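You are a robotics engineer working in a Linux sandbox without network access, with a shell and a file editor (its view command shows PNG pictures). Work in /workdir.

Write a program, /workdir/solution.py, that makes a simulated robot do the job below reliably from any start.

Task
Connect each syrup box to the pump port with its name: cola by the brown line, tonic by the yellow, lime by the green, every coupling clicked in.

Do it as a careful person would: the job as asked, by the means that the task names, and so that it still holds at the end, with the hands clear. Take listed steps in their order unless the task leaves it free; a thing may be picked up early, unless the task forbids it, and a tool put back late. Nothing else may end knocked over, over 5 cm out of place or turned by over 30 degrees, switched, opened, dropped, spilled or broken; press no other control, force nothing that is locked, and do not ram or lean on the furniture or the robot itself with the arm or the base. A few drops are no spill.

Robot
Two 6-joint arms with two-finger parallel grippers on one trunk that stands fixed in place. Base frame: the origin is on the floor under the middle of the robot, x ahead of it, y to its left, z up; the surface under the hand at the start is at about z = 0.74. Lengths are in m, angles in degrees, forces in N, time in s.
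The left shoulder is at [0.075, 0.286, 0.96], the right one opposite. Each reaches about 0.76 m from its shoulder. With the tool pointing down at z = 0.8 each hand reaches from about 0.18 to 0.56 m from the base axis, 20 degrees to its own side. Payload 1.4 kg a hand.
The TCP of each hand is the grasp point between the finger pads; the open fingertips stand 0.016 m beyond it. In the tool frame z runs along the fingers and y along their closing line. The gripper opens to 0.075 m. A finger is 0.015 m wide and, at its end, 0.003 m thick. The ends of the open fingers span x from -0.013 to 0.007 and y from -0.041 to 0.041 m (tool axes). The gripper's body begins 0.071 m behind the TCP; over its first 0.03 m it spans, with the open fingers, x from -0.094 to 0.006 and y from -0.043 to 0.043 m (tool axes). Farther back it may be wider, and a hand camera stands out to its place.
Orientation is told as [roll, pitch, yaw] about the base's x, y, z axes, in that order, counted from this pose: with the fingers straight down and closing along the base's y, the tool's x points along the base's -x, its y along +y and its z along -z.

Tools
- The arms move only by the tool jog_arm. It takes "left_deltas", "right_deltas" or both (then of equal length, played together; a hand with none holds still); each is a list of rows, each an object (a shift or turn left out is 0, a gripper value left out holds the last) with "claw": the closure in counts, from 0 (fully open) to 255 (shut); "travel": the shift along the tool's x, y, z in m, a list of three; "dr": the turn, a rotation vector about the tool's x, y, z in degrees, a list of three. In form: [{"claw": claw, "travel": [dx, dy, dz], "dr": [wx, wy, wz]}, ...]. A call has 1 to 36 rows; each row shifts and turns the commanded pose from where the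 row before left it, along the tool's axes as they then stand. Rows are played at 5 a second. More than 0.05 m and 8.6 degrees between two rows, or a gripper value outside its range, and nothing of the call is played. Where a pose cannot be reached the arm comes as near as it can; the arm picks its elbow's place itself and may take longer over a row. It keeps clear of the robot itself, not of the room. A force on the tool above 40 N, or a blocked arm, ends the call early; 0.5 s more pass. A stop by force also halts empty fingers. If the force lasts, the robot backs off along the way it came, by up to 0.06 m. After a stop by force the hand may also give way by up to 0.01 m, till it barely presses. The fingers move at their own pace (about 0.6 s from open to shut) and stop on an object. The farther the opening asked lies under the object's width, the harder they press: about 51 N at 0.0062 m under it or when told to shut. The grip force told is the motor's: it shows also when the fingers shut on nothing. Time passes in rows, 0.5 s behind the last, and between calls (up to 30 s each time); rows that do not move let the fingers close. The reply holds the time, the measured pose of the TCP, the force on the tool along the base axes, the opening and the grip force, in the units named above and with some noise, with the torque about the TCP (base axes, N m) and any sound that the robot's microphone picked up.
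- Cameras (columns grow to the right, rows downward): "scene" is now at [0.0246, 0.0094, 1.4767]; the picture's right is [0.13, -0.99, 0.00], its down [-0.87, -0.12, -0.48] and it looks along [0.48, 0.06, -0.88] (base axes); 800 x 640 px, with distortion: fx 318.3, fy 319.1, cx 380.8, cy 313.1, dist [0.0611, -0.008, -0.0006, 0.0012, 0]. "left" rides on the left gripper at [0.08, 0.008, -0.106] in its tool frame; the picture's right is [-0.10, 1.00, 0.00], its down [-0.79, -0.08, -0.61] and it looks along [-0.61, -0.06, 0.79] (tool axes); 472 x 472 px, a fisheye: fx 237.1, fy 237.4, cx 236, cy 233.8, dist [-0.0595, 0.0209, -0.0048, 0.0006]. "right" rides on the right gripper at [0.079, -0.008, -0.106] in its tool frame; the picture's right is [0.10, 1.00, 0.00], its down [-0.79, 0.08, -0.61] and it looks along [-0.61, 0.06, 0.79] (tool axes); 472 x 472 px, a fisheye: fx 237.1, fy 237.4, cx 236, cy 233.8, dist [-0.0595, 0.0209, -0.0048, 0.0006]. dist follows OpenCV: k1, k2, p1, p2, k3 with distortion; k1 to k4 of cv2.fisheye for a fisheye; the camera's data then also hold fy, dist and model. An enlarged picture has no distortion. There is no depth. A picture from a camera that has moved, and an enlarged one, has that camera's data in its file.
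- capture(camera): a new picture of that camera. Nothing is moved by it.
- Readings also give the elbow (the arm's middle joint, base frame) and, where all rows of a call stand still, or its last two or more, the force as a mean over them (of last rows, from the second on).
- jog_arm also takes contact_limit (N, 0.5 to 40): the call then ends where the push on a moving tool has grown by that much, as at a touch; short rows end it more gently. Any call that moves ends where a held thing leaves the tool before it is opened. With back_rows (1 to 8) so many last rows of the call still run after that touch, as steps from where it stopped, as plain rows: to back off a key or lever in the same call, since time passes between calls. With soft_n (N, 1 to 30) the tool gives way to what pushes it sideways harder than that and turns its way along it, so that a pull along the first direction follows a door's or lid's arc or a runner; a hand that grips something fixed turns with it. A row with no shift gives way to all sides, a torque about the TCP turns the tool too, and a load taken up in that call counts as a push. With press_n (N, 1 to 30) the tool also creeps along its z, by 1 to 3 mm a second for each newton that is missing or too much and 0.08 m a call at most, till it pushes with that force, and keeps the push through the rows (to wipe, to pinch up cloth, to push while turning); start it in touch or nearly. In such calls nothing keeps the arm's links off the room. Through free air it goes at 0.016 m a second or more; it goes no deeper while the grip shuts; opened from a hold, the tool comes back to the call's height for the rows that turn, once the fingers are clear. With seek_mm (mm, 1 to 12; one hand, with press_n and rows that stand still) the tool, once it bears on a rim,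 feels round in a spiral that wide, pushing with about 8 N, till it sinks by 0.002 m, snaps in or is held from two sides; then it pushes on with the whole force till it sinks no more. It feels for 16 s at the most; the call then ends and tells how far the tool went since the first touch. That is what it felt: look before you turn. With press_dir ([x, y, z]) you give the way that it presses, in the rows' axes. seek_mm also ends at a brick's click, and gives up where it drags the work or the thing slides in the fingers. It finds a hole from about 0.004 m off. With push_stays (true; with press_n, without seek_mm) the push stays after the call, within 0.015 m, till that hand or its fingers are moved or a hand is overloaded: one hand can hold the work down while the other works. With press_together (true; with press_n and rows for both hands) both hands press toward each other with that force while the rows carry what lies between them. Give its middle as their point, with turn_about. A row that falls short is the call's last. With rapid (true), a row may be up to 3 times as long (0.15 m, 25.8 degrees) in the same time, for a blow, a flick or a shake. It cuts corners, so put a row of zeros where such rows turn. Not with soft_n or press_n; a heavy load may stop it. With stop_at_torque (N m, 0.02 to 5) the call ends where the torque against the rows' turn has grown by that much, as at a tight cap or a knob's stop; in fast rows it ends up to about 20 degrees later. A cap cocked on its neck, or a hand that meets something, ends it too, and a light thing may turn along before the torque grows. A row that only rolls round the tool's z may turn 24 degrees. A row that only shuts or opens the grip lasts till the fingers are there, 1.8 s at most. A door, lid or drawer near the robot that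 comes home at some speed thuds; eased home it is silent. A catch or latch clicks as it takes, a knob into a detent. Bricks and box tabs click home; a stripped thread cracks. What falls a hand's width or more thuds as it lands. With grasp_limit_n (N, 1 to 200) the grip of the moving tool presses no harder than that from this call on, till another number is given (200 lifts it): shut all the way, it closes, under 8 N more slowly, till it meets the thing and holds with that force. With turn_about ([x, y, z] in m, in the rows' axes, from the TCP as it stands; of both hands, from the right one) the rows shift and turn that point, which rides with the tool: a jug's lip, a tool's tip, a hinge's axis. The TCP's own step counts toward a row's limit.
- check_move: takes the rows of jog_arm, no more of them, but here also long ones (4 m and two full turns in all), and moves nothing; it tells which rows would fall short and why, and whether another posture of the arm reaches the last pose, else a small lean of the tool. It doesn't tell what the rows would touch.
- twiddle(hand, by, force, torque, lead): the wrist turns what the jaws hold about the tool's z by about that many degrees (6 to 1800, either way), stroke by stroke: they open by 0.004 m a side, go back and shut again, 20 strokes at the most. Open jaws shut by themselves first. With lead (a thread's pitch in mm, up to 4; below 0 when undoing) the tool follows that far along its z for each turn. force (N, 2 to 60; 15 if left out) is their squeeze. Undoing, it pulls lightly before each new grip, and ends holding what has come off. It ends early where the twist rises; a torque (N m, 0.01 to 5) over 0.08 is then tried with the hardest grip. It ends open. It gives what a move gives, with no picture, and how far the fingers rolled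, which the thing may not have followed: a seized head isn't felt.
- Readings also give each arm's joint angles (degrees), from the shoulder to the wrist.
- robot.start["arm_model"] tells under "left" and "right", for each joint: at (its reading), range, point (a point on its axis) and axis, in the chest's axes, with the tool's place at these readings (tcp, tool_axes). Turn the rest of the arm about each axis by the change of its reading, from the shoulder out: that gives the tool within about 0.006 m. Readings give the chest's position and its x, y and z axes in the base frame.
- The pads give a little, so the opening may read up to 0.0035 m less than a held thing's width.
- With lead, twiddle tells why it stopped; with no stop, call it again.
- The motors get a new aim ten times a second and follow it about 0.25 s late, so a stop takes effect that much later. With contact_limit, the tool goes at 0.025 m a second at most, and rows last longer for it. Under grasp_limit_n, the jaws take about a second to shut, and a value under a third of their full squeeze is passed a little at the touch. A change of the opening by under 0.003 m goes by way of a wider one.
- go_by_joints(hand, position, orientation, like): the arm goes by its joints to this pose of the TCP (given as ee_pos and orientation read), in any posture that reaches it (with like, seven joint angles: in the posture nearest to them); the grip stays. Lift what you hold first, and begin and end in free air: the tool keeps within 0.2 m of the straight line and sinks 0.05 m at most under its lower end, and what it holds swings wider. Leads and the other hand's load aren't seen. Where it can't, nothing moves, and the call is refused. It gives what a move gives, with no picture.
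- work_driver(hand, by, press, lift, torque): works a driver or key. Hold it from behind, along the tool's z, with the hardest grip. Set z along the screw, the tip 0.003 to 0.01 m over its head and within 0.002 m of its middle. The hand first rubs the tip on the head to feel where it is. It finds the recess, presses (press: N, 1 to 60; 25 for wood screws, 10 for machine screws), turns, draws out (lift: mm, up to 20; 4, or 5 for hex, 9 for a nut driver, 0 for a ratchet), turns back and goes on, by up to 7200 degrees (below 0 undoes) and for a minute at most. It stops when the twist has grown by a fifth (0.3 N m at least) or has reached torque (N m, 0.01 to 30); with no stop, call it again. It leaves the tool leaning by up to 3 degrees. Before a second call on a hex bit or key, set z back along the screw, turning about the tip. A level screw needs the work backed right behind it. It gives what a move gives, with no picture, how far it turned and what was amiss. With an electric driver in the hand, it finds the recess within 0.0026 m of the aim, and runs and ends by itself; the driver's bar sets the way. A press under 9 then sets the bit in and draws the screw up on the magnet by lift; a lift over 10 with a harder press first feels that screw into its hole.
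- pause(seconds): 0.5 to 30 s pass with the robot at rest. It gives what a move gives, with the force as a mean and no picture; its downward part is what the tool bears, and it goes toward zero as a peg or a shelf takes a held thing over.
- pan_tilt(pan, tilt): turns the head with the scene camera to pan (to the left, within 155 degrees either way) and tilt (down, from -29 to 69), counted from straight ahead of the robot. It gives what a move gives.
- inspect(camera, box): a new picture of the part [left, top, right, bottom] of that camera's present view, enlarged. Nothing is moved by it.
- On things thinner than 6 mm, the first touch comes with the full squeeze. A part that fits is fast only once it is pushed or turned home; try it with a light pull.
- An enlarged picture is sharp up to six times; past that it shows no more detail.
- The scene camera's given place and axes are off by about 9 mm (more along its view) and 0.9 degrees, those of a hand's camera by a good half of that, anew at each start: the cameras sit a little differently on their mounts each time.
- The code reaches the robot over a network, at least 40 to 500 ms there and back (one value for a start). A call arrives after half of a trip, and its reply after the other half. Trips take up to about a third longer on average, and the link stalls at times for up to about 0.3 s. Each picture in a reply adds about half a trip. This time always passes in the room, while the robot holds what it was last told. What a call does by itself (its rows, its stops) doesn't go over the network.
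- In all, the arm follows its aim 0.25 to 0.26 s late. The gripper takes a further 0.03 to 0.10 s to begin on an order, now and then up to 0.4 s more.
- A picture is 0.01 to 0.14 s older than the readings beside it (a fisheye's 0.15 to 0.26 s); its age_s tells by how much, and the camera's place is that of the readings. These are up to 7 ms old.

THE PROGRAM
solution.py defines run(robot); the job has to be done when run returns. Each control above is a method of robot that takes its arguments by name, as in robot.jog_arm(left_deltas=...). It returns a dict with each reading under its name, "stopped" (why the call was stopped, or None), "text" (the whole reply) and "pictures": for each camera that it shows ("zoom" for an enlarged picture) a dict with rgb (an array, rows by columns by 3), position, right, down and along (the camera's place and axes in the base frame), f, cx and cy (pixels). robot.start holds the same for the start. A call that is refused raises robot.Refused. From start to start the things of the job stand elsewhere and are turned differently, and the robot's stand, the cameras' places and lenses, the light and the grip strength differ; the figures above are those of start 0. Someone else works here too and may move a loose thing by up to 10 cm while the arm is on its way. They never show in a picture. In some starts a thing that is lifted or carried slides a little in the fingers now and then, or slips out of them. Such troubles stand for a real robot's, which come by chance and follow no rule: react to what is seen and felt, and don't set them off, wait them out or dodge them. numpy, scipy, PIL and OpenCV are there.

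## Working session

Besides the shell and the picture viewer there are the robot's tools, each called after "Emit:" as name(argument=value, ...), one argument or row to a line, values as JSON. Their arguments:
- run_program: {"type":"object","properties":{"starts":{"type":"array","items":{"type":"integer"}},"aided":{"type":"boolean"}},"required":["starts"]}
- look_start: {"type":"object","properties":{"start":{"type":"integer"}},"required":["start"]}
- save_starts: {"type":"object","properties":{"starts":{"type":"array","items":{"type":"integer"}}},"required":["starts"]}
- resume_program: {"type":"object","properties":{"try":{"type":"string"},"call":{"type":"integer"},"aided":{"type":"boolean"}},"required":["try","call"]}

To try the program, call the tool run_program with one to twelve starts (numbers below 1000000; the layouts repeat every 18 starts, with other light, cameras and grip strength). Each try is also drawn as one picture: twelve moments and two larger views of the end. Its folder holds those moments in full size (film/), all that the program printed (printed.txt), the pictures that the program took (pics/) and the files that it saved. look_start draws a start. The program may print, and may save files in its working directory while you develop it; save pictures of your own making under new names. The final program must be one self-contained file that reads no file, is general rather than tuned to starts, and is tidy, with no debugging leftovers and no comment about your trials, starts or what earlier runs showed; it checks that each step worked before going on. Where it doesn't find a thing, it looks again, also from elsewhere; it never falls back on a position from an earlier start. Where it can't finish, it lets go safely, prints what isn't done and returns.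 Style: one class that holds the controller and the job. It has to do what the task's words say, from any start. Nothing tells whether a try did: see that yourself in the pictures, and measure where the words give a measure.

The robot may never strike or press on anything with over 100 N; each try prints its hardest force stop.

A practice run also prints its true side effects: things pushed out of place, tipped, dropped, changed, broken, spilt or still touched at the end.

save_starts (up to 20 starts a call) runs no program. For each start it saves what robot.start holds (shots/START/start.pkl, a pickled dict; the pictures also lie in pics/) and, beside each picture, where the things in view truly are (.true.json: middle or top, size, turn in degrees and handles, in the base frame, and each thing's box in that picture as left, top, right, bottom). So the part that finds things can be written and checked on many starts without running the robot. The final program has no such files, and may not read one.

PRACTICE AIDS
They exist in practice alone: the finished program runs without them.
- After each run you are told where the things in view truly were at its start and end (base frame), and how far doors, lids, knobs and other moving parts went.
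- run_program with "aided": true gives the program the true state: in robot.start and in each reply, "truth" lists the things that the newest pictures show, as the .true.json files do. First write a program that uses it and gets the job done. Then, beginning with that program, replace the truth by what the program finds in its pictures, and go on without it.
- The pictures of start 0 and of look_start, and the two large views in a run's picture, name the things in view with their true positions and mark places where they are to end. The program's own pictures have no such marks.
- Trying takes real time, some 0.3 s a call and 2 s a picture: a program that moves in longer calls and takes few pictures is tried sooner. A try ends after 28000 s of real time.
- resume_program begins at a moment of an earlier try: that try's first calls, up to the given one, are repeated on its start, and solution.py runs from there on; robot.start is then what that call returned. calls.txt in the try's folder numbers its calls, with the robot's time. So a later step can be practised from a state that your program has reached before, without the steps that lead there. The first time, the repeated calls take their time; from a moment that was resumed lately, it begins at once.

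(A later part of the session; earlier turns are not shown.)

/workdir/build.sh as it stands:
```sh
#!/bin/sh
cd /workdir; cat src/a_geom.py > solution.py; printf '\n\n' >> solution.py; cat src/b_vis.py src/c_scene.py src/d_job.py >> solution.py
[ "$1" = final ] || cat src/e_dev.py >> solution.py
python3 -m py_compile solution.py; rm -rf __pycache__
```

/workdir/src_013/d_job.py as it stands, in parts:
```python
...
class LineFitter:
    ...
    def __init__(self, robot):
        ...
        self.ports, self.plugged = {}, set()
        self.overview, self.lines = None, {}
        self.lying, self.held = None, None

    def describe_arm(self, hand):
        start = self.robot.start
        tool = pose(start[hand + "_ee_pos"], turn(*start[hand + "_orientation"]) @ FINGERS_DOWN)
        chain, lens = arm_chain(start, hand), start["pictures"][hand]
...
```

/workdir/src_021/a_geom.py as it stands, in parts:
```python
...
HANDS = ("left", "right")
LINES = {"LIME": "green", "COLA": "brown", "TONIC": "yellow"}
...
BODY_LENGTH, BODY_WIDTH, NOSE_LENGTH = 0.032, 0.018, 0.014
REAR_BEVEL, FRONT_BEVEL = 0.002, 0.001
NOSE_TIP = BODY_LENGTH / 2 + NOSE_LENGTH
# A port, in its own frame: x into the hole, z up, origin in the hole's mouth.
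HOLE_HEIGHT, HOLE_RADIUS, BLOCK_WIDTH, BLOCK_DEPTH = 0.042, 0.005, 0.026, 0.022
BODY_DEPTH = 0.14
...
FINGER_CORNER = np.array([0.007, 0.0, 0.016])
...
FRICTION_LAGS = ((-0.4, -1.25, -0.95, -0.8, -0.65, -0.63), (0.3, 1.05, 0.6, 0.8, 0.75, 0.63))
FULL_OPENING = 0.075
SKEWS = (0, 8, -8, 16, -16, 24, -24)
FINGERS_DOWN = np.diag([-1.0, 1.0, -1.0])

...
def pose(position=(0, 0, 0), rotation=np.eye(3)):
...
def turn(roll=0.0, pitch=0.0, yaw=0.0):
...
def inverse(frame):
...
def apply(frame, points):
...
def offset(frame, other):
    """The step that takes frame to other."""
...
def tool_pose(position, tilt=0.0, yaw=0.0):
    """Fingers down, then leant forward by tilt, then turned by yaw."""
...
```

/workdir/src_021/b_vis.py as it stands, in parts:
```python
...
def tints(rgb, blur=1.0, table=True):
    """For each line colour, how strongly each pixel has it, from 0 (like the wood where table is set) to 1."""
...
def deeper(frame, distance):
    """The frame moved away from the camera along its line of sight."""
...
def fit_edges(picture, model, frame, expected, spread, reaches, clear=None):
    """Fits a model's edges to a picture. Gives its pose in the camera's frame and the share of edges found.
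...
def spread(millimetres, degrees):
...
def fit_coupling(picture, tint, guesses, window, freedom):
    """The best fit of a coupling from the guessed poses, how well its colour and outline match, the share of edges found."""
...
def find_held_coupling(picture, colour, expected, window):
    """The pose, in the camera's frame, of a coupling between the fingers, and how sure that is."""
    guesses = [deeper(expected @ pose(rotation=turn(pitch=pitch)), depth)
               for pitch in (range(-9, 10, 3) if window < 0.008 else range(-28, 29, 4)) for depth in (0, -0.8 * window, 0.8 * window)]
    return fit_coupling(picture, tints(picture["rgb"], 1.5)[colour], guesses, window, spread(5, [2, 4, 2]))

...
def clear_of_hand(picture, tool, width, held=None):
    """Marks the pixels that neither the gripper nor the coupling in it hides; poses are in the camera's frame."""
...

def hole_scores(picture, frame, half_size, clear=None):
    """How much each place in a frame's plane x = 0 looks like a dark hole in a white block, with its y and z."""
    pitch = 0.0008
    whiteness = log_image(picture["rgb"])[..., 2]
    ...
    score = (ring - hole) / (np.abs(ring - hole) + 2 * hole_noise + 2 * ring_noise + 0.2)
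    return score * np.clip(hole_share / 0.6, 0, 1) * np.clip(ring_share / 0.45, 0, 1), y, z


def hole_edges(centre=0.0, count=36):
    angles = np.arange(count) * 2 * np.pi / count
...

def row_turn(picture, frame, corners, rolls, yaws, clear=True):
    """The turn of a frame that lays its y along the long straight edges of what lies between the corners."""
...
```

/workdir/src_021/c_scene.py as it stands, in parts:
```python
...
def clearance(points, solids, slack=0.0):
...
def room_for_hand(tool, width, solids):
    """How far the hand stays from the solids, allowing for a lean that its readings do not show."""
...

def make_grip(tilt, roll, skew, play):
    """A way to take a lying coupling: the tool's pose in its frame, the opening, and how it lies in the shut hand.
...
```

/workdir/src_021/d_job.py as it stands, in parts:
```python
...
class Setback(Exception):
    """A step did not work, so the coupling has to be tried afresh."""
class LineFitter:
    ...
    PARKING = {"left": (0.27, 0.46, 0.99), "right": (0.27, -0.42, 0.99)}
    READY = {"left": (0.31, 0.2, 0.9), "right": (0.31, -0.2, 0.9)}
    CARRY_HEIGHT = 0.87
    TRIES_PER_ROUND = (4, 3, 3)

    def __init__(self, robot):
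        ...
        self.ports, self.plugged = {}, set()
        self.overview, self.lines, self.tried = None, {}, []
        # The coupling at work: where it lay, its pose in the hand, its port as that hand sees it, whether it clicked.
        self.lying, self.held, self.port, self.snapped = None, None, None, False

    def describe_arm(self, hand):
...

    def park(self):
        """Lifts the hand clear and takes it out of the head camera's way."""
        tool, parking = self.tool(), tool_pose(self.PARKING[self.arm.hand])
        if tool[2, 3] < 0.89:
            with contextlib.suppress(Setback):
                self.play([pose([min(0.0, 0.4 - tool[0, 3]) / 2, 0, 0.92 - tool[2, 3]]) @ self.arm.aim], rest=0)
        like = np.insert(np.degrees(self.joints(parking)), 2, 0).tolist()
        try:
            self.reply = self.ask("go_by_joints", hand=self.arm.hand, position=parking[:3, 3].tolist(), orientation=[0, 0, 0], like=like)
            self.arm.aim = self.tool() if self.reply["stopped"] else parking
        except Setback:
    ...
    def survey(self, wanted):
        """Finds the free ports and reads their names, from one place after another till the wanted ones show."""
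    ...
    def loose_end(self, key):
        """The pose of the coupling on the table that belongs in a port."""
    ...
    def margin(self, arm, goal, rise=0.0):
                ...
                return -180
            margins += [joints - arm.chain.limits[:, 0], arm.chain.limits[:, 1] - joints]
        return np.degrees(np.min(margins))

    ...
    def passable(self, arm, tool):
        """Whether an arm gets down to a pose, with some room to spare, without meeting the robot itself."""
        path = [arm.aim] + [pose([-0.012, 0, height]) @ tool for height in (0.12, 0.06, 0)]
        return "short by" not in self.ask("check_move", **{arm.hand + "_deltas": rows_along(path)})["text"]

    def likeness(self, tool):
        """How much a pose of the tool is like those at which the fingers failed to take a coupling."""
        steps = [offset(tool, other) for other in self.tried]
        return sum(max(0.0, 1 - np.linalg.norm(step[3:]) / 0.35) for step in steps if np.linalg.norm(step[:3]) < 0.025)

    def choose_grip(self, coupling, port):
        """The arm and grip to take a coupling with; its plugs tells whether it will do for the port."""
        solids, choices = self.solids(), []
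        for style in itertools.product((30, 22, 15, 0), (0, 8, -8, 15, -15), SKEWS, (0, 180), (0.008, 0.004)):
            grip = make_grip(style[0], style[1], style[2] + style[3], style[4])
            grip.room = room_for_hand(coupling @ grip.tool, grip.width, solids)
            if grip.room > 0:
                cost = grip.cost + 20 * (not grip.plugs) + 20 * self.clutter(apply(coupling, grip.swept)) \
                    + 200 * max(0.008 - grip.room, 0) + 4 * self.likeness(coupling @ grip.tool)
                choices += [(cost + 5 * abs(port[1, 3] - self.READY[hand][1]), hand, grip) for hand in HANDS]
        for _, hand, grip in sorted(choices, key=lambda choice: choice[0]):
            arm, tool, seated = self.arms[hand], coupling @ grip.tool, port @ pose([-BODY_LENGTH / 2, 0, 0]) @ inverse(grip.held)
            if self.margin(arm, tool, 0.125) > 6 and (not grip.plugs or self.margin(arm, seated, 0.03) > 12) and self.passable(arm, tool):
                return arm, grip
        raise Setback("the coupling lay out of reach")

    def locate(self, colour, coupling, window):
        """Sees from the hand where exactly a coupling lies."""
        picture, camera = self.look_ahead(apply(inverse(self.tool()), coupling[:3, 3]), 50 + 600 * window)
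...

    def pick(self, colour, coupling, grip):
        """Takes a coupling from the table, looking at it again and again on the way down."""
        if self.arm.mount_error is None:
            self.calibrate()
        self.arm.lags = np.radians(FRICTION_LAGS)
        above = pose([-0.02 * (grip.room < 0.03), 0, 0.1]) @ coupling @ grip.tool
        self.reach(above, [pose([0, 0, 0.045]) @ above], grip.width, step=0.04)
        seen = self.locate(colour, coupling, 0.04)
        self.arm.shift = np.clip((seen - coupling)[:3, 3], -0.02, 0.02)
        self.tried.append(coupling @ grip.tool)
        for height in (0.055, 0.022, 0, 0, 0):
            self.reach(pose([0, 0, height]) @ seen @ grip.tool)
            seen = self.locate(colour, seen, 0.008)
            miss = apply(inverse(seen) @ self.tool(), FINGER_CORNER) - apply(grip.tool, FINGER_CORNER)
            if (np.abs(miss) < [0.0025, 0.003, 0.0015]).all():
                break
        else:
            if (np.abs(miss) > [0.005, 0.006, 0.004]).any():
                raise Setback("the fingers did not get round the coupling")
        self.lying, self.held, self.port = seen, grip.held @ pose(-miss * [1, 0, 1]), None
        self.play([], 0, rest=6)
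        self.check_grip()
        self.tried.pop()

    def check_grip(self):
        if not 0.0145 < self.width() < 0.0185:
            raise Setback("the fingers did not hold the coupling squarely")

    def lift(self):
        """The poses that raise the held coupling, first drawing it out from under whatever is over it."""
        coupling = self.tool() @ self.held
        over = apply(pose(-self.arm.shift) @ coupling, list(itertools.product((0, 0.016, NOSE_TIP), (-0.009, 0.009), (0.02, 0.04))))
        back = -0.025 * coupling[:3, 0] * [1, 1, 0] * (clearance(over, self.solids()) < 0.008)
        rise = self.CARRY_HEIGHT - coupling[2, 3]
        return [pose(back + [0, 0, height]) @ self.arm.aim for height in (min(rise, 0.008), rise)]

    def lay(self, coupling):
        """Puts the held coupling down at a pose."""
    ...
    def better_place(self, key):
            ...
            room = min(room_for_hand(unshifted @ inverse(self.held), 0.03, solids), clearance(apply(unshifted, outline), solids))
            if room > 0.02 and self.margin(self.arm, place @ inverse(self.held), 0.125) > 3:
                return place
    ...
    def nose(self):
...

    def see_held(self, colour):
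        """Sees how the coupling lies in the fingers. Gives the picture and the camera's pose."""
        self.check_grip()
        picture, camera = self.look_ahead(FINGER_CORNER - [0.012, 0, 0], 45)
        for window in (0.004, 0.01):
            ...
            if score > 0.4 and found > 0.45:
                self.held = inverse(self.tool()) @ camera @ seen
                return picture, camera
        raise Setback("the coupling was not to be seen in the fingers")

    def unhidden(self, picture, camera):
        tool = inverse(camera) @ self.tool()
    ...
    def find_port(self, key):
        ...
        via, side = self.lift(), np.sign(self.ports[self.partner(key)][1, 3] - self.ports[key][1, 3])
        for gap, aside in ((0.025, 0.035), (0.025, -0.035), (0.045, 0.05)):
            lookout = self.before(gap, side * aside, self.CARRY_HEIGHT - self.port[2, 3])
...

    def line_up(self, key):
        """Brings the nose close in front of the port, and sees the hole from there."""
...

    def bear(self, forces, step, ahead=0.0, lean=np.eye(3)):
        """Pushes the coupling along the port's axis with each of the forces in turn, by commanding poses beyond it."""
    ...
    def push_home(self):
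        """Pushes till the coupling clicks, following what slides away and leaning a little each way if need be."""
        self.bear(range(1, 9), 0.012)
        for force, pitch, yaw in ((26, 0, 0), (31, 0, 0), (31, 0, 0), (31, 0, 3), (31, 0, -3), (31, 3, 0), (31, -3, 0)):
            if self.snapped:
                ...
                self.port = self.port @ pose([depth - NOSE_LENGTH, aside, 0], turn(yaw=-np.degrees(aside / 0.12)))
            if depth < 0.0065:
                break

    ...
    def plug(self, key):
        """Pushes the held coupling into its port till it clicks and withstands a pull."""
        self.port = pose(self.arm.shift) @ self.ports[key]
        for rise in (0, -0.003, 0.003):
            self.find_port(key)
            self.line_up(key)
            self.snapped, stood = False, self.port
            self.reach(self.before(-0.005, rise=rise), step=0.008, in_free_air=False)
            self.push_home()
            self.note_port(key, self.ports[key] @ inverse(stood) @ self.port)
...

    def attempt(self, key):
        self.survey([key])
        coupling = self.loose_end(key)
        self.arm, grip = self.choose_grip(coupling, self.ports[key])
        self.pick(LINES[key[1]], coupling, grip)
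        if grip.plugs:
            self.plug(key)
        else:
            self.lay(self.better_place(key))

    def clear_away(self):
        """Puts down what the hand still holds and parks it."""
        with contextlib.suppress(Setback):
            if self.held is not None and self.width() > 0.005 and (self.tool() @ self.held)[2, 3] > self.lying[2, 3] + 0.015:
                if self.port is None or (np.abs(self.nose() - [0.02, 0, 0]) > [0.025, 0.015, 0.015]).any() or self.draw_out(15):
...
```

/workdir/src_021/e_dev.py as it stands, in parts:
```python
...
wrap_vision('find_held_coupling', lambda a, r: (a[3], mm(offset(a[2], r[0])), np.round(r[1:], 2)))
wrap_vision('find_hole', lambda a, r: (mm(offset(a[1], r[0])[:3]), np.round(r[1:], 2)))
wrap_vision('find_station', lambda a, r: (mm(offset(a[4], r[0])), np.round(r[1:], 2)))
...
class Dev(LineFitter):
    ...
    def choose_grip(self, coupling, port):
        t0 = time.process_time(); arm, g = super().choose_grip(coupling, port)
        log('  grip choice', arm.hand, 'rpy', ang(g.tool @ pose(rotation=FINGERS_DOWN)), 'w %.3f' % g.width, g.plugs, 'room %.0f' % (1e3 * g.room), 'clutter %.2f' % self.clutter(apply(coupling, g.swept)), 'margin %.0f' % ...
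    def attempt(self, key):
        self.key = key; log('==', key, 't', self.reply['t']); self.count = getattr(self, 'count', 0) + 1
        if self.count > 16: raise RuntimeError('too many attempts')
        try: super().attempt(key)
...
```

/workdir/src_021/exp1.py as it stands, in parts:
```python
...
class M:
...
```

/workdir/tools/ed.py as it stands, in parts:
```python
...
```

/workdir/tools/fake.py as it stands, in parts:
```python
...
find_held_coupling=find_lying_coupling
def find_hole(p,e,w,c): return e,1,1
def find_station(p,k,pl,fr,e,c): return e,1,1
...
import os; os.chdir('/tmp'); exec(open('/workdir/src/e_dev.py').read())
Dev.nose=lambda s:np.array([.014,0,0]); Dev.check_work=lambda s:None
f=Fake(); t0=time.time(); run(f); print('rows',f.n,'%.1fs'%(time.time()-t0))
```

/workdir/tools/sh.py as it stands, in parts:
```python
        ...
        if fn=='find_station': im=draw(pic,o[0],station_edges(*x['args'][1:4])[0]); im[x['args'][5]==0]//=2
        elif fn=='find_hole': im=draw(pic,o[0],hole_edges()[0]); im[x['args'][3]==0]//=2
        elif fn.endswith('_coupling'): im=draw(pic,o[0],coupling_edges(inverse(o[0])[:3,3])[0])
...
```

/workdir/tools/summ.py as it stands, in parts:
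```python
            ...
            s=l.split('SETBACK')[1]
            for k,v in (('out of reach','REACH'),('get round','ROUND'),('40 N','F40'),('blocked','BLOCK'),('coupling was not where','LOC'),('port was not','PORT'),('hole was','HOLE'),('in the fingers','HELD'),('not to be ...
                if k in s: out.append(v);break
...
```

```bash
cd /workdir && cat > /tmp/e1.py <<'E'
exec(open('/workdir/tools/ed.py').read())
sub(A,'''NOSE_TIP = BODY_LENGTH / 2 + NOSE_LENGTH
''','''NOSE_TIP = BODY_LENGTH / 2 + NOSE_LENGTH
HOSE_WIDTH = 0.008
''')
sub(A,'''FULL_OPENING = 0.075
SKEWS = (0, 8, -8, 16, -16, 24, -24)
''','''ELBOW, LEAST_BEND = 2, np.radians(32)
FULL_OPENING = 0.075
''')
# hole
sub(B,'''def hole_scores(picture, frame, half_size, clear=None):
    """How much each place in a frame's plane x = 0 looks like a dark hole in a white block, with its y and z."""
''','''def hole_scores(picture, frame, half_size, clear=None, least=0.6):
    """How much each place in a frame's plane x = 0 looks like a dark hole in a white block, with its y and z.

    A place counts for less where clear marks a smaller share of it than least.
    """
''')
sub(B,'np.clip(hole_share / 0.6, 0, 1) * np.clip(ring_share / 0.45, 0, 1)','np.clip(hole_share / least, 0, 1) * np.clip(ring_share / (0.75 * least), 0, 1)')
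block(B,'def find_hole(','def row_turn','''def find_hole(picture, expected, clear, known):
    """The pose, in the camera's frame, of a port near the expected one, and how sure that is.

    Where its place is well known already, a small part of the hole will do.
    """
    window, least, depth = (0.009, 0.25, 2) if known else (0.018, 0.5, 15)
    scores, y, z = hole_scores(picture, expected, (window + 0.012, window + 0.012), clear, least)
    best = np.argmax(scores * (np.hypot(y, z) < window))
    frame = expected @ pose([0, y.flat[best], z.flat[best]])
    frame, found = fit_edges(picture, lambda eye: hole_edges(), frame, frame, spread([depth, 15, 15], 0.1), (8, 5, 3, 2, 2), clear)
    return frame, scores.flat[best], found


''')
sub(B,'''    guesses = [deeper(expected @ pose(rotation=turn(pitch=pitch)), depth)
               for pitch in (range(-9, 10, 3) if window < 0.008 else range(-28, 29, 4)) for depth in (0, -0.8 * window, 0.8 * window)]
    return fit_coupling(picture, tints(picture["rgb"], 1.5)[colour], guesses, window, spread(5, [2, 4, 2]))''',
'''    turns = itertools.product([0], range(-9, 10, 3)) if window < 0.008 else itertools.product((0, -8, 8), range(-28, 29, 4))
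    guesses = [deeper(expected @ pose(rotation=turn(roll, pitch)), depth) for roll, pitch in turns for depth in (0, -0.8 * window, 0.8 * window)]
    return fit_coupling(picture, tints(picture["rgb"], 1.5)[colour], guesses, window, spread(5, [4, 4, 2]))''')
block(C,'def make_grip(',None,'''def make_grip(tilt, roll, skew, play, behind):
    """A way to take a lying coupling: the tool's pose in its frame, the opening, and how it lies in the shut hand.

    The hand leans back by tilt and sideways by roll and stands askew by skew; the closing fingers set the
    coupling straight. play is the room between it and each open finger. With behind, they take its hose so far back.
    """
    across = np.radians((skew + 90) % 180 - 90)
    width = (HOSE_WIDTH if behind else BODY_WIDTH) / np.cos(across) + 0.02 * abs(np.tan(across)) + 2 * play
    height = max(-0.0065 if behind else -0.004, (width / 2 + 0.002) * np.sin(np.radians(abs(roll))) - 0.0075)
    square = tool_pose([-0.009 - (30 - max(tilt, 15)) * 0.00015, 0, height], tilt) @ pose(-FINGER_CORNER)
    beside = [(x, side * y, 0) for x in (-0.006, 0, 0.006) for side in (1, -1) for y in np.linspace(0.003 - play, 0.006, 5) + width / 2]
    return SimpleNamespace(tool=pose([-behind, 0, 0], turn(roll, 0, skew)) @ square, width=width,
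                           held=inverse(pose([-behind, 0, 0], turn(yaw=skew - np.degrees(across))) @ square),
                           shut_widths=(0.003, 0.013) if behind else BODY_READINGS,
                           swept=apply(pose([-behind, 0, 0], turn(yaw=skew)), beside),
                           cost=(30 - tilt) / 8 + abs(roll) / 5 + abs(np.degrees(across)) / 8 - 100 * play + 100 * behind,
                           plugs=tilt >= 15 and abs(skew) < 90 and not behind)


def all_grips():
    rolls, skews = (0, 8, -8, 15, -15), [skew + flip for skew in range(-24, 25, 8) for flip in (0, 180)]
    by_body = itertools.product((30, 22, 15, 0), rolls, skews, (0.008, 0.004), [0])
    by_hose = itertools.product((30, 15), rolls, (0, 16, -16), [0.009], (0.035, 0.055))
    return [make_grip(*style) for style in itertools.chain(by_body, by_hose)]
''')
sub(A,'''HOSE_WIDTH = 0.008
''','''HOSE_WIDTH = 0.008
# The gripper's opening reads between these when it holds the body by two flat sides.
BODY_READINGS = (0.0145, 0.0185)
''')
# job
sub(D,'''    READY = {"left": (0.31, 0.2, 0.9), "right": (0.31, -0.2, 0.9)}''','''    READY = {"left": (0.29, 0.2, 0.94), "right": (0.29, -0.2, 0.94)}''')
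sub(D,'TRIES_PER_ROUND = (4, 3, 3)','TRIES_PER_ROUND = (7, 4, 3)')
sub(D,'''        self.overview, self.lines, self.tried = None, {}, []
        # The coupling at work: where it lay, its pose in the hand, its port as that hand sees it, whether it clicked.
        self.lying, self.held, self.port, self.snapped = None, None, None, False
''','''        self.overview, self.lines = None, {}
        # The poses of the tool at which a coupling was not got hold of, and the ports and hands of failed plugging.
        self.failed_grips, self.failed_plugs = [], []
        # The coupling at work: where it lay, its pose in the hand, its port as that hand sees it, whether it clicked.
        self.lying, self.held, self.port, self.snapped = None, None, None, False
''')
block(D,'    def park(self):','        like = np.insert','''    def park(self):
        """Lifts the hand clear and takes it, close by the trunk, out of the head camera's way."""
        tool, parking = self.tool(), tool_pose(self.PARKING[self.arm.hand])
        if tool[2, 3] < 0.89:
            with contextlib.suppress(Setback):
                self.play([pose([min(0.0, 0.4 - tool[0, 3]) / 2, 0, 0.92 - tool[2, 3]]) @ self.arm.aim], rest=0)
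        if abs(tool[1, 3]) < 0.3:
            with contextlib.suppress(Setback):
                self.play([tool_pose(self.READY[self.arm.hand])], rest=0)
''')
sub(D,'''            margins += [joints - arm.chain.limits[:, 0], arm.chain.limits[:, 1] - joints]
''','''            margins += [*(joints - arm.chain.limits[:, 0]), *(arm.chain.limits[:, 1] - joints), joints[ELBOW] - LEAST_BEND]
''')
sub(D,'np.degrees(np.min(margins))','np.degrees(min(margins))')
sub(D,'''        path = [arm.aim] + [pose([-0.012, 0, height]) @ tool for height in (0.12, 0.06, 0)]''',
'''        path = [arm.aim, tool_pose(self.READY[arm.hand])] + [pose([-0.012, 0, height]) @ tool for height in (0.12, 0.06, 0)]''')
block(D,'    def likeness(self','    def locate(','''    def likeness(self, tool):
        """How much a pose of the tool is like those at which the fingers failed to take a coupling."""
        steps = [offset(tool, other) for other in self.failed_grips]
        return sum(2 + max(0.0, 1 - np.linalg.norm(step[3:]) / 0.35) for step in steps if np.linalg.norm(step[:3]) < 0.025)

    def choose_grip(self, coupling, key):
        """The arm and grip to take a coupling with; its plugs tells whether it will do for the port."""
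        port, solids, choices = self.ports[key], self.solids(), []
        for grip in all_grips():
            grip.room = room_for_hand(coupling @ grip.tool, grip.width, solids)
            if grip.room > -0.003:
                cost = grip.cost + 20 * (not grip.plugs) + 20 * self.clutter(apply(coupling, grip.swept)) \\
                    + 200 * max(0.008 - grip.room, 0) + 40 * (grip.room < 0.002) + 4 * self.likeness(coupling @ grip.tool)
                for hand in HANDS:
                    stretch = sum(abs(place[1, 3] - self.READY[hand][1]) for place in (coupling, port))
                    choices.append((cost + 3.5 * stretch + self.failed_plugs.count((key, hand)), hand, grip))
        for _, hand, grip in sorted(choices, key=lambda choice: choice[0]):
            arm, tool, seated = self.arms[hand], coupling @ grip.tool, port @ pose([-BODY_LENGTH / 2, 0, 0]) @ inverse(grip.held)
            if self.margin(arm, tool, 0.145) > 6 and (not grip.plugs or self.margin(arm, seated, 0.03) > 12) and self.passable(arm, tool):
                return arm, grip
        raise Setback("the coupling lay out of reach")

''')
block(D,'    def pick(self','    def lay(self','''    def pick(self, colour, coupling, grip):
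        """Takes a coupling from the table, looking at it again and again on the way down."""
        self.failed_grips.append(coupling @ grip.tool)
        if self.arm.mount_error is None:
            self.calibrate()
        self.arm.lags = np.radians(FRICTION_LAGS)
        above = pose([-0.02 * (grip.room < 0.03), 0, 0.1]) @ coupling @ grip.tool
        self.reach(above, [tool_pose(self.READY[self.arm.hand]), pose([0, 0, 0.045]) @ above], grip.width, step=0.04)
        seen = self.locate(colour, coupling, 0.04)
        self.arm.shift = np.clip((seen - coupling)[:3, 3], -0.02, 0.02)
        for height in (0.055, 0.022, 0, 0, 0):
            self.reach(pose([0, 0, height]) @ seen @ grip.tool)
            seen = self.locate(colour, seen, 0.008)
            miss = apply(inverse(seen) @ self.tool(), FINGER_CORNER) - apply(grip.tool, FINGER_CORNER)
            if (np.abs(miss) < [0.0025, 0.004, 0.0018]).all() or not height and miss[2] > 0.013:
                break
        if (np.abs(miss) > [0.005, 0.01, 0.0055]).any():
            raise Setback("the fingers did not get round the coupling")
        self.lying, self.held, self.port = seen, grip.held @ pose(-miss * [1, 0, 1]), None
        self.play([], 0, rest=6)
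        self.check_grip(grip.shut_widths)
        self.failed_grips.pop()

    def check_grip(self, widths=BODY_READINGS):
        if not widths[0] < self.width() < widths[1]:
            raise Setback("the fingers did not hold the coupling squarely")

    def lift(self):
        """The poses that raise the held coupling, first drawing it out from under whatever is over it."""
        coupling = self.tool() @ self.held
        over = apply(pose(-self.arm.shift) @ coupling, list(itertools.product((0, 0.016, NOSE_TIP), (-0.009, 0.009), (0.02, 0.04))))
        ways = np.outer((0, 0.015, 0.025, 0.035), -coupling[:3, 0] * [1, 1, 0] - [0.5, 0, 0])
        back = next((way for way in ways if clearance(over + way, self.solids()) > 0.008), ways[-1])
        rise = self.CARRY_HEIGHT - coupling[2, 3]
        return [pose(back + [0, 0, height]) @ self.arm.aim for height in (min(rise, 0.008), rise)]

''')
sub(D,'self.margin(self.arm, place @ inverse(self.held), 0.125) > 3','self.margin(self.arm, place @ inverse(self.held), 0.125) > 0')
sub(D,'FINGER_CORNER - [0.012, 0, 0], 45)','FINGER_CORNER - [0.018, 0, 0], 48)')
sub(D,'''                self.held = inverse(self.tool()) @ camera @ seen
                return picture, camera
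''','''                self.held = inverse(self.tool()) @ camera @ seen
                if apply(inverse(self.held), FINGER_CORNER)[0] > -0.002:
                    raise Setback("the coupling had slid back in the fingers")
                return picture, camera
''')
sub(D,'((0.025, 0.035), (0.025, -0.035), (0.045, 0.05))','((0.025, 0.035), (0.025, -0.035), (0.05, 0.045), (0.06, -0.04))')
block(D,'    def line_up(self','    def bear(self','''    def advance(self, key, gap, aside=0.0, rise=0.0):
        """Brings the nose to a gap before the port, which seems to drift as far as the hand is turned otherwise than it reads."""
        way, twist = (self.before(gap, aside, rise) - self.tool())[:3, 3], self.port[:3, :3] @ self.ports[key][:3, :3].T
        self.port = pose(way - twist @ way) @ self.port
        self.reach(self.before(gap, aside, rise), step=np.clip(np.linalg.norm(way) / 4, 0.006, 0.018), in_free_air=gap > 0)

    def see_hole(self, key, known):
        """Finds the hole between the fingers, beyond the held coupling. Tells whether it did."""
        picture, camera = self.see_held(LINES[key[1]])
        seen, score, found = find_hole(picture, inverse(camera) @ self.port, self.unhidden(picture, camera), known)
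        if score < 0.5 or found < 0.5:
            return False
        self.port = camera @ seen
        return True

    def line_up(self, key, gap):
        """Closes in on the hole from a gap, look by look, till the nose stands right before it."""
        aside, asides = 0.0, itertools.cycle((0.0, 0.009, -0.009))
        for allowed in np.linspace(0.002, 0.004, 10):
            self.advance(key, gap, aside)
            if self.see_hole(key, known=gap < 0.02):
                depth, miss = self.nose()[0], np.hypot(*self.nose()[1:])
                if depth > -0.013 and miss < allowed and np.linalg.norm(offset(self.before(0), self.tool())[3:]) < np.radians(5):
                    return
                gap, aside = 0.008 if miss < 0.007 else 0.018, 0.0
            else:
                gap, aside = 0.034, next(asides)
        raise Setback("the nose could not be brought before the hole")

    def enter(self, key, rise):
        """Sets the nose into the hole with a light push, and aims anew where that shows it beside the hole."""
        aim = np.array([0.0, rise])
        for gap in (0.028, 0.01, 0.01):
            self.line_up(key, gap)
            self.advance(key, -0.005, *aim)
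            self.bear(range(1, 9), 0.012)
            if self.nose()[0] > 0.005 or not self.see_hole(key, known=True) or np.hypot(*self.nose()[1:]) < 0.0035:
                return
            aim -= 0.5 * self.nose()[1:]

''')
sub(D,'''        self.bear(range(1, 9), 0.012)
        for force, pitch''','''        for force, pitch''')
sub(D,'''            if depth < 0.0065:
                break''','''            if depth < 0.003 and force > 26:
                break''')
block(D,'''        self.port = pose(self.arm.shift) @ self.ports[key]''','''            self.push_home()''','''        self.port = pose(self.arm.shift) @ self.ports[key]
        for rise in (0.0005, 0.003, -0.002):
            self.find_port(key)
            self.snapped = False
            self.enter(key, rise)
            stood = self.port
''')
block(D,'    def attempt(self','    def clear_away','''    def attempt(self, key):
        self.survey([key])
        coupling = self.loose_end(key)
        self.arm, grip = self.choose_grip(coupling, key)
        self.pick(LINES[key[1]], coupling, grip)
        if grip.plugs:
            self.failed_plugs.append((key, self.arm.hand))
            self.plug(key)
        else:
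            self.lay(self.better_place(key))

''')
sub(D,'self.width() > 0.005 and','self.width() > 0.003 and')
sub(E,"mm(offset(a[1], r[0])[:3]), np.round","a[3], mm(offset(a[1], r[0])[:3]), np.round")
sub(E,'''    def see_held(self, colour):
        r = super().see_held(colour); log('    corner', mm(apply(inverse(self.held), FINGER_CORNER))); return r
''','''    def see_hole(self, key, known):
        r = super().see_hole(key, known); log('    corner', mm(apply(inverse(self.held), FINGER_CORNER)), 'nose', mm(self.nose()), r); return r
''')
sub(E,"'w %.3f' % g.width, g.plugs,","'w %.3f' % g.width, 'at %.0f' % (1e3 * g.tool[0, 3]), g.plugs,")
sub(E,'self.count > 16','self.count > 18')
sub('/workdir/tools/sh.py',"im[x['args'][3]==0]//=2","im[[a for a in x['args'] if getattr(a,'dtype',0)==np.uint8][0]==0]//=2")
sub('/workdir/tools/fake.py','def find_hole(p,e,w,c)','def find_hole(p,e,c,k)')
sub('/workdir/tools/fake.py',"Dev.nose=lambda s:np.array([.014,0,0]);","Dev.nose=lambda s,f=Dev.nose:f(s) if sys._getframe(1).f_code.co_name=='line_up' else np.array([.014,0,0]);")
sub('/workdir/tools/summ.py',"('hole was','HOLE')","('before the hole','HOLE'),('slid back','SLID')")
E
python3 /tmp/e1.py && ./build.sh && python3 tools/fake.py && cat > tools/t29.py <<'E'
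# regression: holes and held fits on batch 021 records, and the close looks
exec(open('/workdir/tools/lib.py').read())
for pic,cam,tool,held,port in pickle.load(open('/workdir/runs/022_start189/close.pkl','rb')):
    t=inverse(cam)@tool
    seen,sc,fo=find_held_coupling(pic,'brown',t@held,.004); held=inverse(t)@seen
    clear=clear_of_hand(pic,t@pose([0,held[1,3],0]),BODY_WIDTH,t@held)
    h,s,f=find_hole(pic,inverse(cam)@port,clear,True)
    print(round(s,2),round(f,2),(1e3*offset(inverse(cam)@port,h)[:3]).round(1),(1e3*apply(inverse(h)@seen,[NOSE_TIP,0,0])).round(1))
n=old=new=0; D=[]; H=[]
for d in sorted(glob.glob('/workdir/runs/021_*')):
    for i,x in enumerate(recs(d.split('/')[-1])):
        if x['fn']=='find_hole':
            a=x['args']; r=find_hole(a[0],a[1],a[3],False); o=x['out']; n+=1
            A=o[1]>.5 and o[2]>.5; Bn=r[1]>.5 and r[2]>.5; old+=A; new+=Bn
            if A and Bn: D.append(1e3*offset(o[0],r[0])[:3])
            if A and not Bn or A and Bn and np.abs(D[-1]).max()>3: print(d[-3:],i,np.round(o[1:],2),np.round(r[1:],2),(1e3*offset(o[0],r[0])[:3]).round(1))
        if x['fn']=='find_held_coupling' and x['args'][3]<.005 and i%3==0:
            r=find_held_coupling(*x['args']); o=x['out']; H.append(np.r_[o[2],r[2],1e3*apply(inverse(o[0])@r[0],[NOSE_TIP,0,0])-[30,0,0],np.degrees(offset(o[0],r[0])[3:])])
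print(n,old,new,np.abs(D).max(0)); H=np.array(H); print(len(H),H.mean(0).round(2),H.std(0).round(2),H.min(0).round(2))
E
python3 tools/t29.py
```

```text
All three lines are connected and every coupling has clicked in.
attempts 6 plugged 6 t 137.0
rows 799 48.8s
0.76 1.0 [-0.6  1.1  0.4] [-17.3   0.4  -2.1]
0.75 1.0 [ 0.   3.1 -0.2] [-12.3  -3.    0.9]
0.74 0.0 [-0.   6.2  1.7] [-8.4 -6.9 -0.9]
0.69 1.0 [0.  4.1 0.3] [-7.7 -3.9 -1.2]
180 32 [0.54 0.92] [0.65 0.92] [-5.9 -0.3  2.5]
181 33 [0.53 0.94] [0.62 0.94] [-3.8 -0.3  1.1]
181 41 [0.52 0.94] [0.62 0.89] [-3.6 -0.3  1.1]
181 79 [0.58 1.  ] [0.73 1.  ] [-4.6  0.3  1.5]
189 118 [0.5 1. ] [0.61 1.  ] [-5.2 -0.1  1.6]
194 53 [0.57 0.93] [0.65 0.93] [-4.9  0.2  1.5]
194 87 [0.58 0.81] [0.64 0.89] [-3.6  0.2  1.1]
161 110 113 [5.8878 0.3349 2.5338]
54 [ 0.75  0.75 -0.02 -0.   -0.01 -0.03  0.03 -0.  ] [0.06 0.06 0.06 0.02 0.08 0.08 0.11 0.02] [ 0.61  0.61 -0.31 -0.07 -0.44 -0.34 -0.08 -0.09]
```

```bash
cd /workdir && cat > /tmp/e2.py <<'E'
exec(open('/workdir/tools/ed.py').read())
sub(B,'def hole_edges(centre=0.0, count=36)','def hole_edges(centre=0.0, count=72)')
sub(B,'(0.009, 0.25, 2) if known','(0.009, 0.25, 1.5) if known')
sub(D,'known=gap < 0.02)','known=gap < 0.025)')
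sub(D,'''                if depth > -0.013 and miss''','''                if depth > -0.012 and miss''')
sub(D,'''                gap, aside = 0.008 if miss < 0.007 else 0.018, 0.0
            else:
                gap, aside = 0.034, next(asides)
''','''                gap, aside = 0.007 if depth > -0.024 and miss < 0.006 else 0.015, 0.0
            else:
                gap, aside = (0.018, 0.0) if gap < 0.012 else (0.034, next(asides))
''')
sub(D,'np.linspace(0.002, 0.004, 10)','np.linspace(0.0018, 0.004, 12)')
E
python3 /tmp/e2.py && ./build.sh && python3 tools/t29.py | head -4
```

```text
0.76 1.0 [-0.6  1.1  0.4] [-17.3   0.4  -2.1]
0.75 1.0 [-0.   3.1 -0.2] [-12.3  -3.    0.9]
0.74 0.5 [0.  6.9 2.2] [-8.4 -7.5 -1.3]
0.69 1.0 [0.  4.1 0.3] [-7.7 -3.9 -1.2]
```

Emit:
run_program(
  starts=[181,189,191,197],
)

```text
start 181: the program ran to its end; ended at 578 s after 323 calls; force stops 0; side effects: none; picture: runs/023_start181/film.png
truly, at the start (base frame, m): green line middle [0.486, 0.083, 0.744]; green coupling middle [0.503, 0.348, 0.749], turned 174.0 degrees; green coupling middle [0.47, -0.183, 0.749], turned 173.0 degrees; brown line middle [0.428, 0.11, 0.744]; brown coupling middle [0.424, 0.376, 0.749], turned 178.0 degrees; brown coupling middle [0.432, -0.156, 0.749], turned 178.0 degrees; yellow line middle [0.357, 0.085, 0.744]; yellow coupling middle [0.341, 0.35, 0.749], turned -180.0 degrees; yellow coupling middle [0.372, -0.181, 0.749], turned -179.0 degrees; syrup pump unit middle [0.607, -0.07, 0.794], turned -96.0 degrees; lime syrup box middle [0.621, 0.15, 0.786], turned -90.0 degrees; tonic syrup box middle [0.621, 0.255, 0.786], turned -90.0 degrees; small green bottle middle [0.315, -0.515, 0.802], turned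 -14.0 degrees; small purple bottle middle [0.4, -0.515, 0.802], turned 5.0 degrees
truly, at the end (base frame, m): green line middle [0.388, 0.06, 0.76]; green coupling middle [0.527, 0.15, 0.782], turned -63.0 degrees; green coupling middle [0.514, -0.06, 0.782], turned -146.0 degrees; brown line middle [0.41, 0.19, 0.766]; brown coupling middle [0.527, 0.36, 0.782], turned -94.0 degrees; brown coupling middle [0.523, 0.02, 0.782], turned -121.0 degrees; yellow line middle [0.419, 0.06, 0.773]; yellow coupling middle [0.527, 0.254, 0.782], turned -67.0 degrees; yellow coupling middle [0.506, -0.139, 0.782], turned -91.0 degrees; small green bottle middle [0.315, -0.515, 0.802], turned -14.0 degrees; small purple bottle middle [0.4, -0.515, 0.802], turned 5.0 degrees; teal takeaway box left front ear middle [0.357, 0.523, 0.741], turned to 0.0 degrees (shut 90.0, open 0.0); small blue bottle middle [0.315, -0.625, 0.802], turned -7.0 degrees; teal takeaway box inner wall middle [0.455, 0.479, 0.741], turned to 0.0 degrees (shut 90.0, open 0.0); teal takeaway box left side middle [0.357, 0.628, 0.741], turned to 0.0 degrees (shut 90.0, open 0.0); teal takeaway box wall top middle [0.455, 0.501, 0.741], turned to 0.0 degrees (shut 90.0, open 0.0)
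truly, parts that move: teal takeaway box left front ear turns from 90 (shut) to 0 (open) degrees: 0 at the start, 0 to 0 on the way, 0 at the end; teal takeaway box inner wall turns from 90 (shut) to 0 (open) degrees: 0 at the start, 0 to 0 on the way, 0 at the end; teal takeaway box left side turns from 90 (shut) to 0 (open) degrees: 0 at the start, 0 to 0 on the way, 0 at the end; teal takeaway box wall top turns from 90 (shut) to 0 (open) degrees: 0 at the start, 0 to 0 on the way, 0 at the end; teal takeaway box front wall turns from 90 (shut) to 0 (open) degrees: -0 at the start, -0 to -0 on the way, -0 at the end; teal takeaway box left back ear turns from 90 (shut) to 0 (open) degrees: 0 at the start, 0 to 0 on the way, 0 at the end; teal takeaway box right front ear turns from 90 (shut) to 0 (open) degrees: 0 at the start, 0 to 0 on the way, 0 at the end
COLA pump: the nose could not be brought before the hole
All three lines are connected and every coupling has clicked in.
attempts 8 plugged 6 t 576.6

start 189: the program ran to its end; ended at 876 s after 472 calls; force stops 0; side effects: none; picture: runs/023_start189/film.png
truly, at the start (base frame, m): green line middle [0.447, 0.146, 0.744]; green coupling middle [0.453, 0.412, 0.749], turned 176.0 degrees; green coupling middle [0.441, -0.12, 0.749], turned 176.0 degrees; brown line middle [0.387, 0.18, 0.744]; brown coupling middle [0.375, 0.446, 0.749], turned 180.0 degrees; brown coupling middle [0.4, -0.086, 0.749], turned 180.0 degrees; yellow line middle [0.339, 0.169, 0.744]; yellow coupling middle [0.336, 0.435, 0.749], turned 177.0 degrees; yellow coupling middle [0.341, -0.097, 0.749], turned 178.0 degrees; lime syrup box middle [0.571, 0.2, 0.786], turned -90.0 degrees; tonic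 syrup box middle [0.571, 0.305, 0.786], turned -90.0 degrees; syrup pump unit middle [0.554, -0.003, 0.794], turned -92.0 degrees; cola syrup box middle [0.571, 0.41, 0.786], turned -90.0 degrees; small green bottle middle [0.265, -0.465, 0.802], turned -14.0 degrees
truly, at the end (base frame, m): green line middle [0.346, 0.112, 0.76]; green coupling middle [0.477, 0.2, 0.782], turned -75.0 degrees; green coupling middle [0.477, -0.006, 0.782], turned -110.0 degrees; brown line middle [0.361, 0.162, 0.758]; brown coupling middle [0.488, 0.322, 0.749], turned 179.0 degrees; brown coupling middle [0.476, 0.073, 0.782], turned 161.0 degrees; yellow line middle [0.383, 0.111, 0.76]; yellow coupling middle [0.477, 0.305, 0.782], turned -5.0 degrees; yellow coupling middle [0.476, -0.086, 0.782], turned -144.0 degrees; small green bottle middle [0.265, -0.465, 0.802], turned -14.0 degrees; small purple bottle middle [0.35, -0.465, 0.802], turned 5.0 degrees; small blue bottle middle [0.265, -0.575, 0.802], turned -7.0 degrees; small orange bottle middle [0.35, -0.575, 0.802], turned 9.0 degrees; teal takeaway box left front ear middle [0.307, 0.573, 0.741], turned to -0.0 degrees (shut 90.0, open 0.0); teal takeaway box inner wall middle [0.405, 0.529, 0.741], turned to 0.0 degrees (shut 90.0, open 0.0); teal takeaway box wall top middle [0.405, 0.551, 0.741], turned to 0.0 degrees (shut 90.0, open 0.0)
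truly, parts that move: teal takeaway box left front ear turns from 90 (shut) to 0 (open) degrees: 0 at the start, 0 to 0 on the way, -0 at the end; teal takeaway box inner wall turns from 90 (shut) to 0 (open) degrees: 0 at the start, 0 to 0 on the way, 0 at the end; teal takeaway box wall top turns from 90 (shut) to 0 (open) degrees: 0 at the start, 0 to 0 on the way, 0 at the end; teal takeaway box front wall turns from 90 (shut) to 0 (open) degrees: -0 at the start, -0 to -0 on the way, -0 at the end; teal takeaway box left side turns from 90 (shut) to 0 (open) degrees: 0 at the start, 0 to 0 on the way, 0 at the end; teal takeaway box right front ear turns from 90 (shut) to 0 (open) degrees: 0 at the start, 0 to 0 on the way, -0 at the end
LIME box: the fingers did not hold the coupling squarely
LIME box: the nose could not be brought before the hole
LIME box: the nose could not be brought before the hole
COLA box: the coupling was not to be seen
COLA box: the coupling was not to be seen
COLA box: the coupling was not to be seen
COLA box: the coupling was not to be seen
COLA box: the coupling was not to be seen
COLA box: the coupling was not to be seen
COLA box: the coupling was not to be seen
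COLA box: the coupling was not to be seen
COLA box: the coupling was not to be seen
Traceback (most recent call last):
  File "solution.py", line 1303, in run
    try: m.run()
         ~~~~~^^
  File "solution.py", line 1236, in run
    self.connect(key, tries)
    ~~~~~~~~~~~~^^^^^^^^^^^^
  File "solution.py", line 1205, in connect
    self.attempt(key)
    ~~~~~~~~~~~~^^^^^
  File "solution.py", line 1296, in attempt
    if self.count > 18: raise RuntimeError('too many attempts')
                        ^^^^^^^^^^^^^^^^^^^^^^^^^^^^^^^^^^^^^^^
RuntimeError: too many attempts

attempts 19 plugged 5 t 875.3

start 191: the program ran to its end; ended at 774 s after 500 calls; force stops 0; side effects: none; picture: runs/023_start191/film.png
truly, at the start (base frame, m): green line middle [0.497, 0.038, 0.744]; green coupling middle [0.513, 0.304, 0.749], turned 174.0 degrees; green coupling middle [0.482, -0.227, 0.749], turned 174.0 degrees; brown line middle [0.445, 0.013, 0.744]; brown coupling middle [0.447, 0.28, 0.749], turned 177.0 degrees; brown coupling middle [0.444, -0.252, 0.749], turned 176.0 degrees; yellow line middle [0.357, 0.026, 0.744]; yellow coupling middle [0.381, 0.291, 0.749], turned 172.0 degrees; yellow coupling middle [0.332, -0.239, 0.749], turned 172.0 degrees; small green bottle middle [0.315, -0.615, 0.802], turned -14.0 degrees; small purple bottle middle [0.4, -0.615, 0.802], turned 5.0 degrees; small blue bottle middle [0.315, -0.725, 0.802], turned -7.0 degrees; small orange bottle middle [0.4, -0.725, 0.802], turned 9.0 degrees; lime syrup box middle [0.621, 0.05, 0.786], turned -90.0 degrees; tonic syrup box middle [0.621, 0.155, 0.786], turned -90.0 degrees
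truly, at the end (base frame, m): green line middle [0.405, -0.02, 0.761]; green coupling middle [0.527, 0.05, 0.782], turned -177.0 degrees; green coupling middle [0.513, -0.168, 0.782], turned -156.0 degrees; brown line middle [0.415, 0.081, 0.759]; brown coupling middle [0.527, 0.26, 0.782], turned -108.0 degrees; brown coupling middle [0.522, -0.088, 0.782], turned -162.0 degrees; yellow line middle [0.419, -0.041, 0.762]; yellow coupling middle [0.527, 0.154, 0.782], turned -64.0 degrees; yellow coupling middle [0.504, -0.246, 0.782], turned 122.0 degrees; teal takeaway box left front ear middle [0.357, 0.423, 0.741], turned to 0.0 degrees (shut 90.0, open 0.0); teal takeaway box left side middle [0.357, 0.528, 0.741], turned to 0.0 degrees (shut 90.0, open 0.0); small green bottle middle [0.315, -0.615, 0.802], turned -14.0 degrees; small purple bottle middle [0.4, -0.615, 0.802], turned 5.0 degrees; teal takeaway box front wall middle [0.455, 0.424, 0.741], turned to -0.0 degrees (shut 90.0, open 0.0); teal takeaway box wall top middle [0.455, 0.401, 0.741], turned to 0.0 degrees (shut 90.0, open 0.0); teal takeaway box left back ear middle [0.357, 0.631, 0.741], turned to 0.0 degrees (shut 90.0, open 0.0)
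truly, parts that move: teal takeaway box left front ear turns from 90 (shut) to 0 (open) degrees: 0 at the start, 0 to 0 on the way, 0 at the end; teal takeaway box left side turns from 90 (shut) to 0 (open) degrees: 0 at the start, 0 to 0 on the way, 0 at the end; teal takeaway box front wall turns from 90 (shut) to 0 (open) degrees: -0 at the start, -0 to -0 on the way, -0 at the end; teal takeaway box wall top turns from 90 (shut) to 0 (open) degrees: 0 at the start, 0 to 0 on the way, 0 at the end; teal takeaway box left back ear turns from 90 (shut) to 0 (open) degrees: 0 at the start, 0 to 0 on the way, 0 at the end; teal takeaway box inner wall turns from 90 (shut) to 0 (open) degrees: 0 at the start, 0 to 0 on the way, 0 at the end; teal takeaway box right front ear turns from 90 (shut) to 0 (open) degrees: 0 at the start, 0 to 0 on the way, 0 at the end
LIME box: the fingers did not hold the coupling squarely
TONIC box: the nose could not be brought before the hole
TONIC box: the nose could not be brought before the hole
TONIC box: the nose could not be brought before the hole
TONIC box: the nose could not be brought before the hole
All three lines are connected and every coupling has clicked in.
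attempts 12 plugged 6 t 773.5

start 197: the program ran to its end; ended at 1105 s after 699 calls; force stops 1, the hardest at 40 N; side effects: none; picture: runs/023_start197/film.png
truly, at the start (base frame, m): green line middle [0.449, 0.088, 0.744]; green coupling middle [0.452, 0.354, 0.749], turned 177.0 degrees; green coupling middle [0.445, -0.178, 0.749], turned 176.0 degrees; brown line middle [0.342, 0.028, 0.744]; brown coupling middle [0.405, 0.286, 0.749], turned 168.0 degrees; brown coupling middle [0.282, -0.231, 0.749], turned 169.0 degrees; yellow line middle [0.301, 0.054, 0.746]; yellow coupling middle [0.312, 0.308, 0.749], turned 157.0 degrees; yellow coupling middle [0.399, -0.185, 0.749], turned -53.0 degrees; syrup pump unit middle [0.554, -0.121, 0.794], turned -89.0 degrees; lime syrup box middle [0.571, 0.1, 0.786], turned -90.0 degrees; tonic syrup box middle [0.571, 0.205, 0.786], turned -90.0 degrees; small green bottle middle [0.265, -0.565, 0.802], turned -14.0 degrees; small purple bottle middle [0.35, -0.565, 0.802], turned 5.0 degrees
truly, at the end (base frame, m): green line middle [0.352, 0.014, 0.762]; green coupling middle [0.477, 0.101, 0.782], turned -64.0 degrees; green coupling middle [0.477, -0.122, 0.782], turned -112.0 degrees; brown line middle [0.315, 0.089, 0.751]; brown coupling middle [0.358, 0.31, 0.749], turned 151.0 degrees; brown coupling middle [0.476, -0.042, 0.782], turned -154.0 degrees; yellow line middle [0.389, -0.002, 0.761]; yellow coupling middle [0.477, 0.204, 0.782], turned -43.0 degrees; yellow coupling middle [0.477, -0.201, 0.782], turned -123.0 degrees; small green bottle middle [0.265, -0.565, 0.802], turned -14.0 degrees; teal takeaway box left front ear middle [0.307, 0.473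, 0.741], turned to 0.0 degrees (shut 90.0, open 0.0); small purple bottle middle [0.35, -0.565, 0.802], turned 5.0 degrees; teal takeaway box left side middle [0.307, 0.578, 0.741], turned to 0.0 degrees (shut 90.0, open 0.0); teal takeaway box wall top middle [0.405, 0.451, 0.741], turned to 0.0 degrees (shut 90.0, open 0.0); teal takeaway box front wall middle [0.405, 0.474, 0.741], turned to -0.0 degrees (shut 90.0, open 0.0); teal takeaway box inner wall middle [0.405, 0.429, 0.741], turned to 0.0 degrees (shut 90.0, open 0.0)
truly, parts that move: teal takeaway box left front ear turns from 90 (shut) to 0 (open) degrees: 0 at the start, 0 to 0 on the way, 0 at the end; teal takeaway box left side turns from 90 (shut) to 0 (open) degrees: 0 at the start, 0 to 0 on the way, 0 at the end; teal takeaway box wall top turns from 90 (shut) to 0 (open) degrees: 0 at the start, 0 to 0 on the way, 0 at the end; teal takeaway box front wall turns from 90 (shut) to 0 (open) degrees: -0 at the start, -0 to -0 on the way, -0 at the end; teal takeaway box inner wall turns from 90 (shut) to 0 (open) degrees: 0 at the start, 0 to 0 on the way, 0 at the end; teal takeaway box left back ear turns from 90 (shut) to 0 (open) degrees: 0 at the start, 0 to 0 on the way, 0 at the end; teal takeaway box right front ear turns from 90 (shut) to 0 (open) degrees: 0 at the start, 0 to 0 on the way, 0 at the end
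COLA pump: the nose could not be brought before the hole
LIME box: stopped in row 5 (left hand): the force on the tool passed its limit at 40 N (the readings are from after the stop); the commanded pose is now the measured one
LIME box: the nose could not be brought before the hole
LIME box: the fingers did not get round the coupling
LIME box: the fingers did not get round the coupling
LIME box: the nose could not be brought before the hole
LIME box: the nose could not be brought before the hole
TONIC box: the nose could not be brought before the hole
TONIC box: the nose could not be brought before the hole
TONIC box: the nose could not be brought before the hole
TONIC pump: the nose could not be brought before the hole
COLA box: the nose could not be brought before the hole
COLA box: the nose could not be brought before the hole
Traceback (most recent call last):
  File "solution.py", line 1303, in run
    try: m.run()
         ~~~~~^^
  File "solution.py", line 1236, in run
    self.connect(key, tries)
    ~~~~~~~~~~~~^^^^^^^^^^^^
  File "solution.py", line 1205, in connect
    self.attempt(key)
    ~~~~~~~~~~~~^^^^^
  File "solution.py", line 1296, in attempt
    if self.count > 18: raise RuntimeError('too many attempts')
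                        ^^^^^^^^^^^^^^^^^^^^^^^^^^^^^^^^^^^^^^^
RuntimeError: too many attempts

attempts 19 plugged 5 t 1104.7
```

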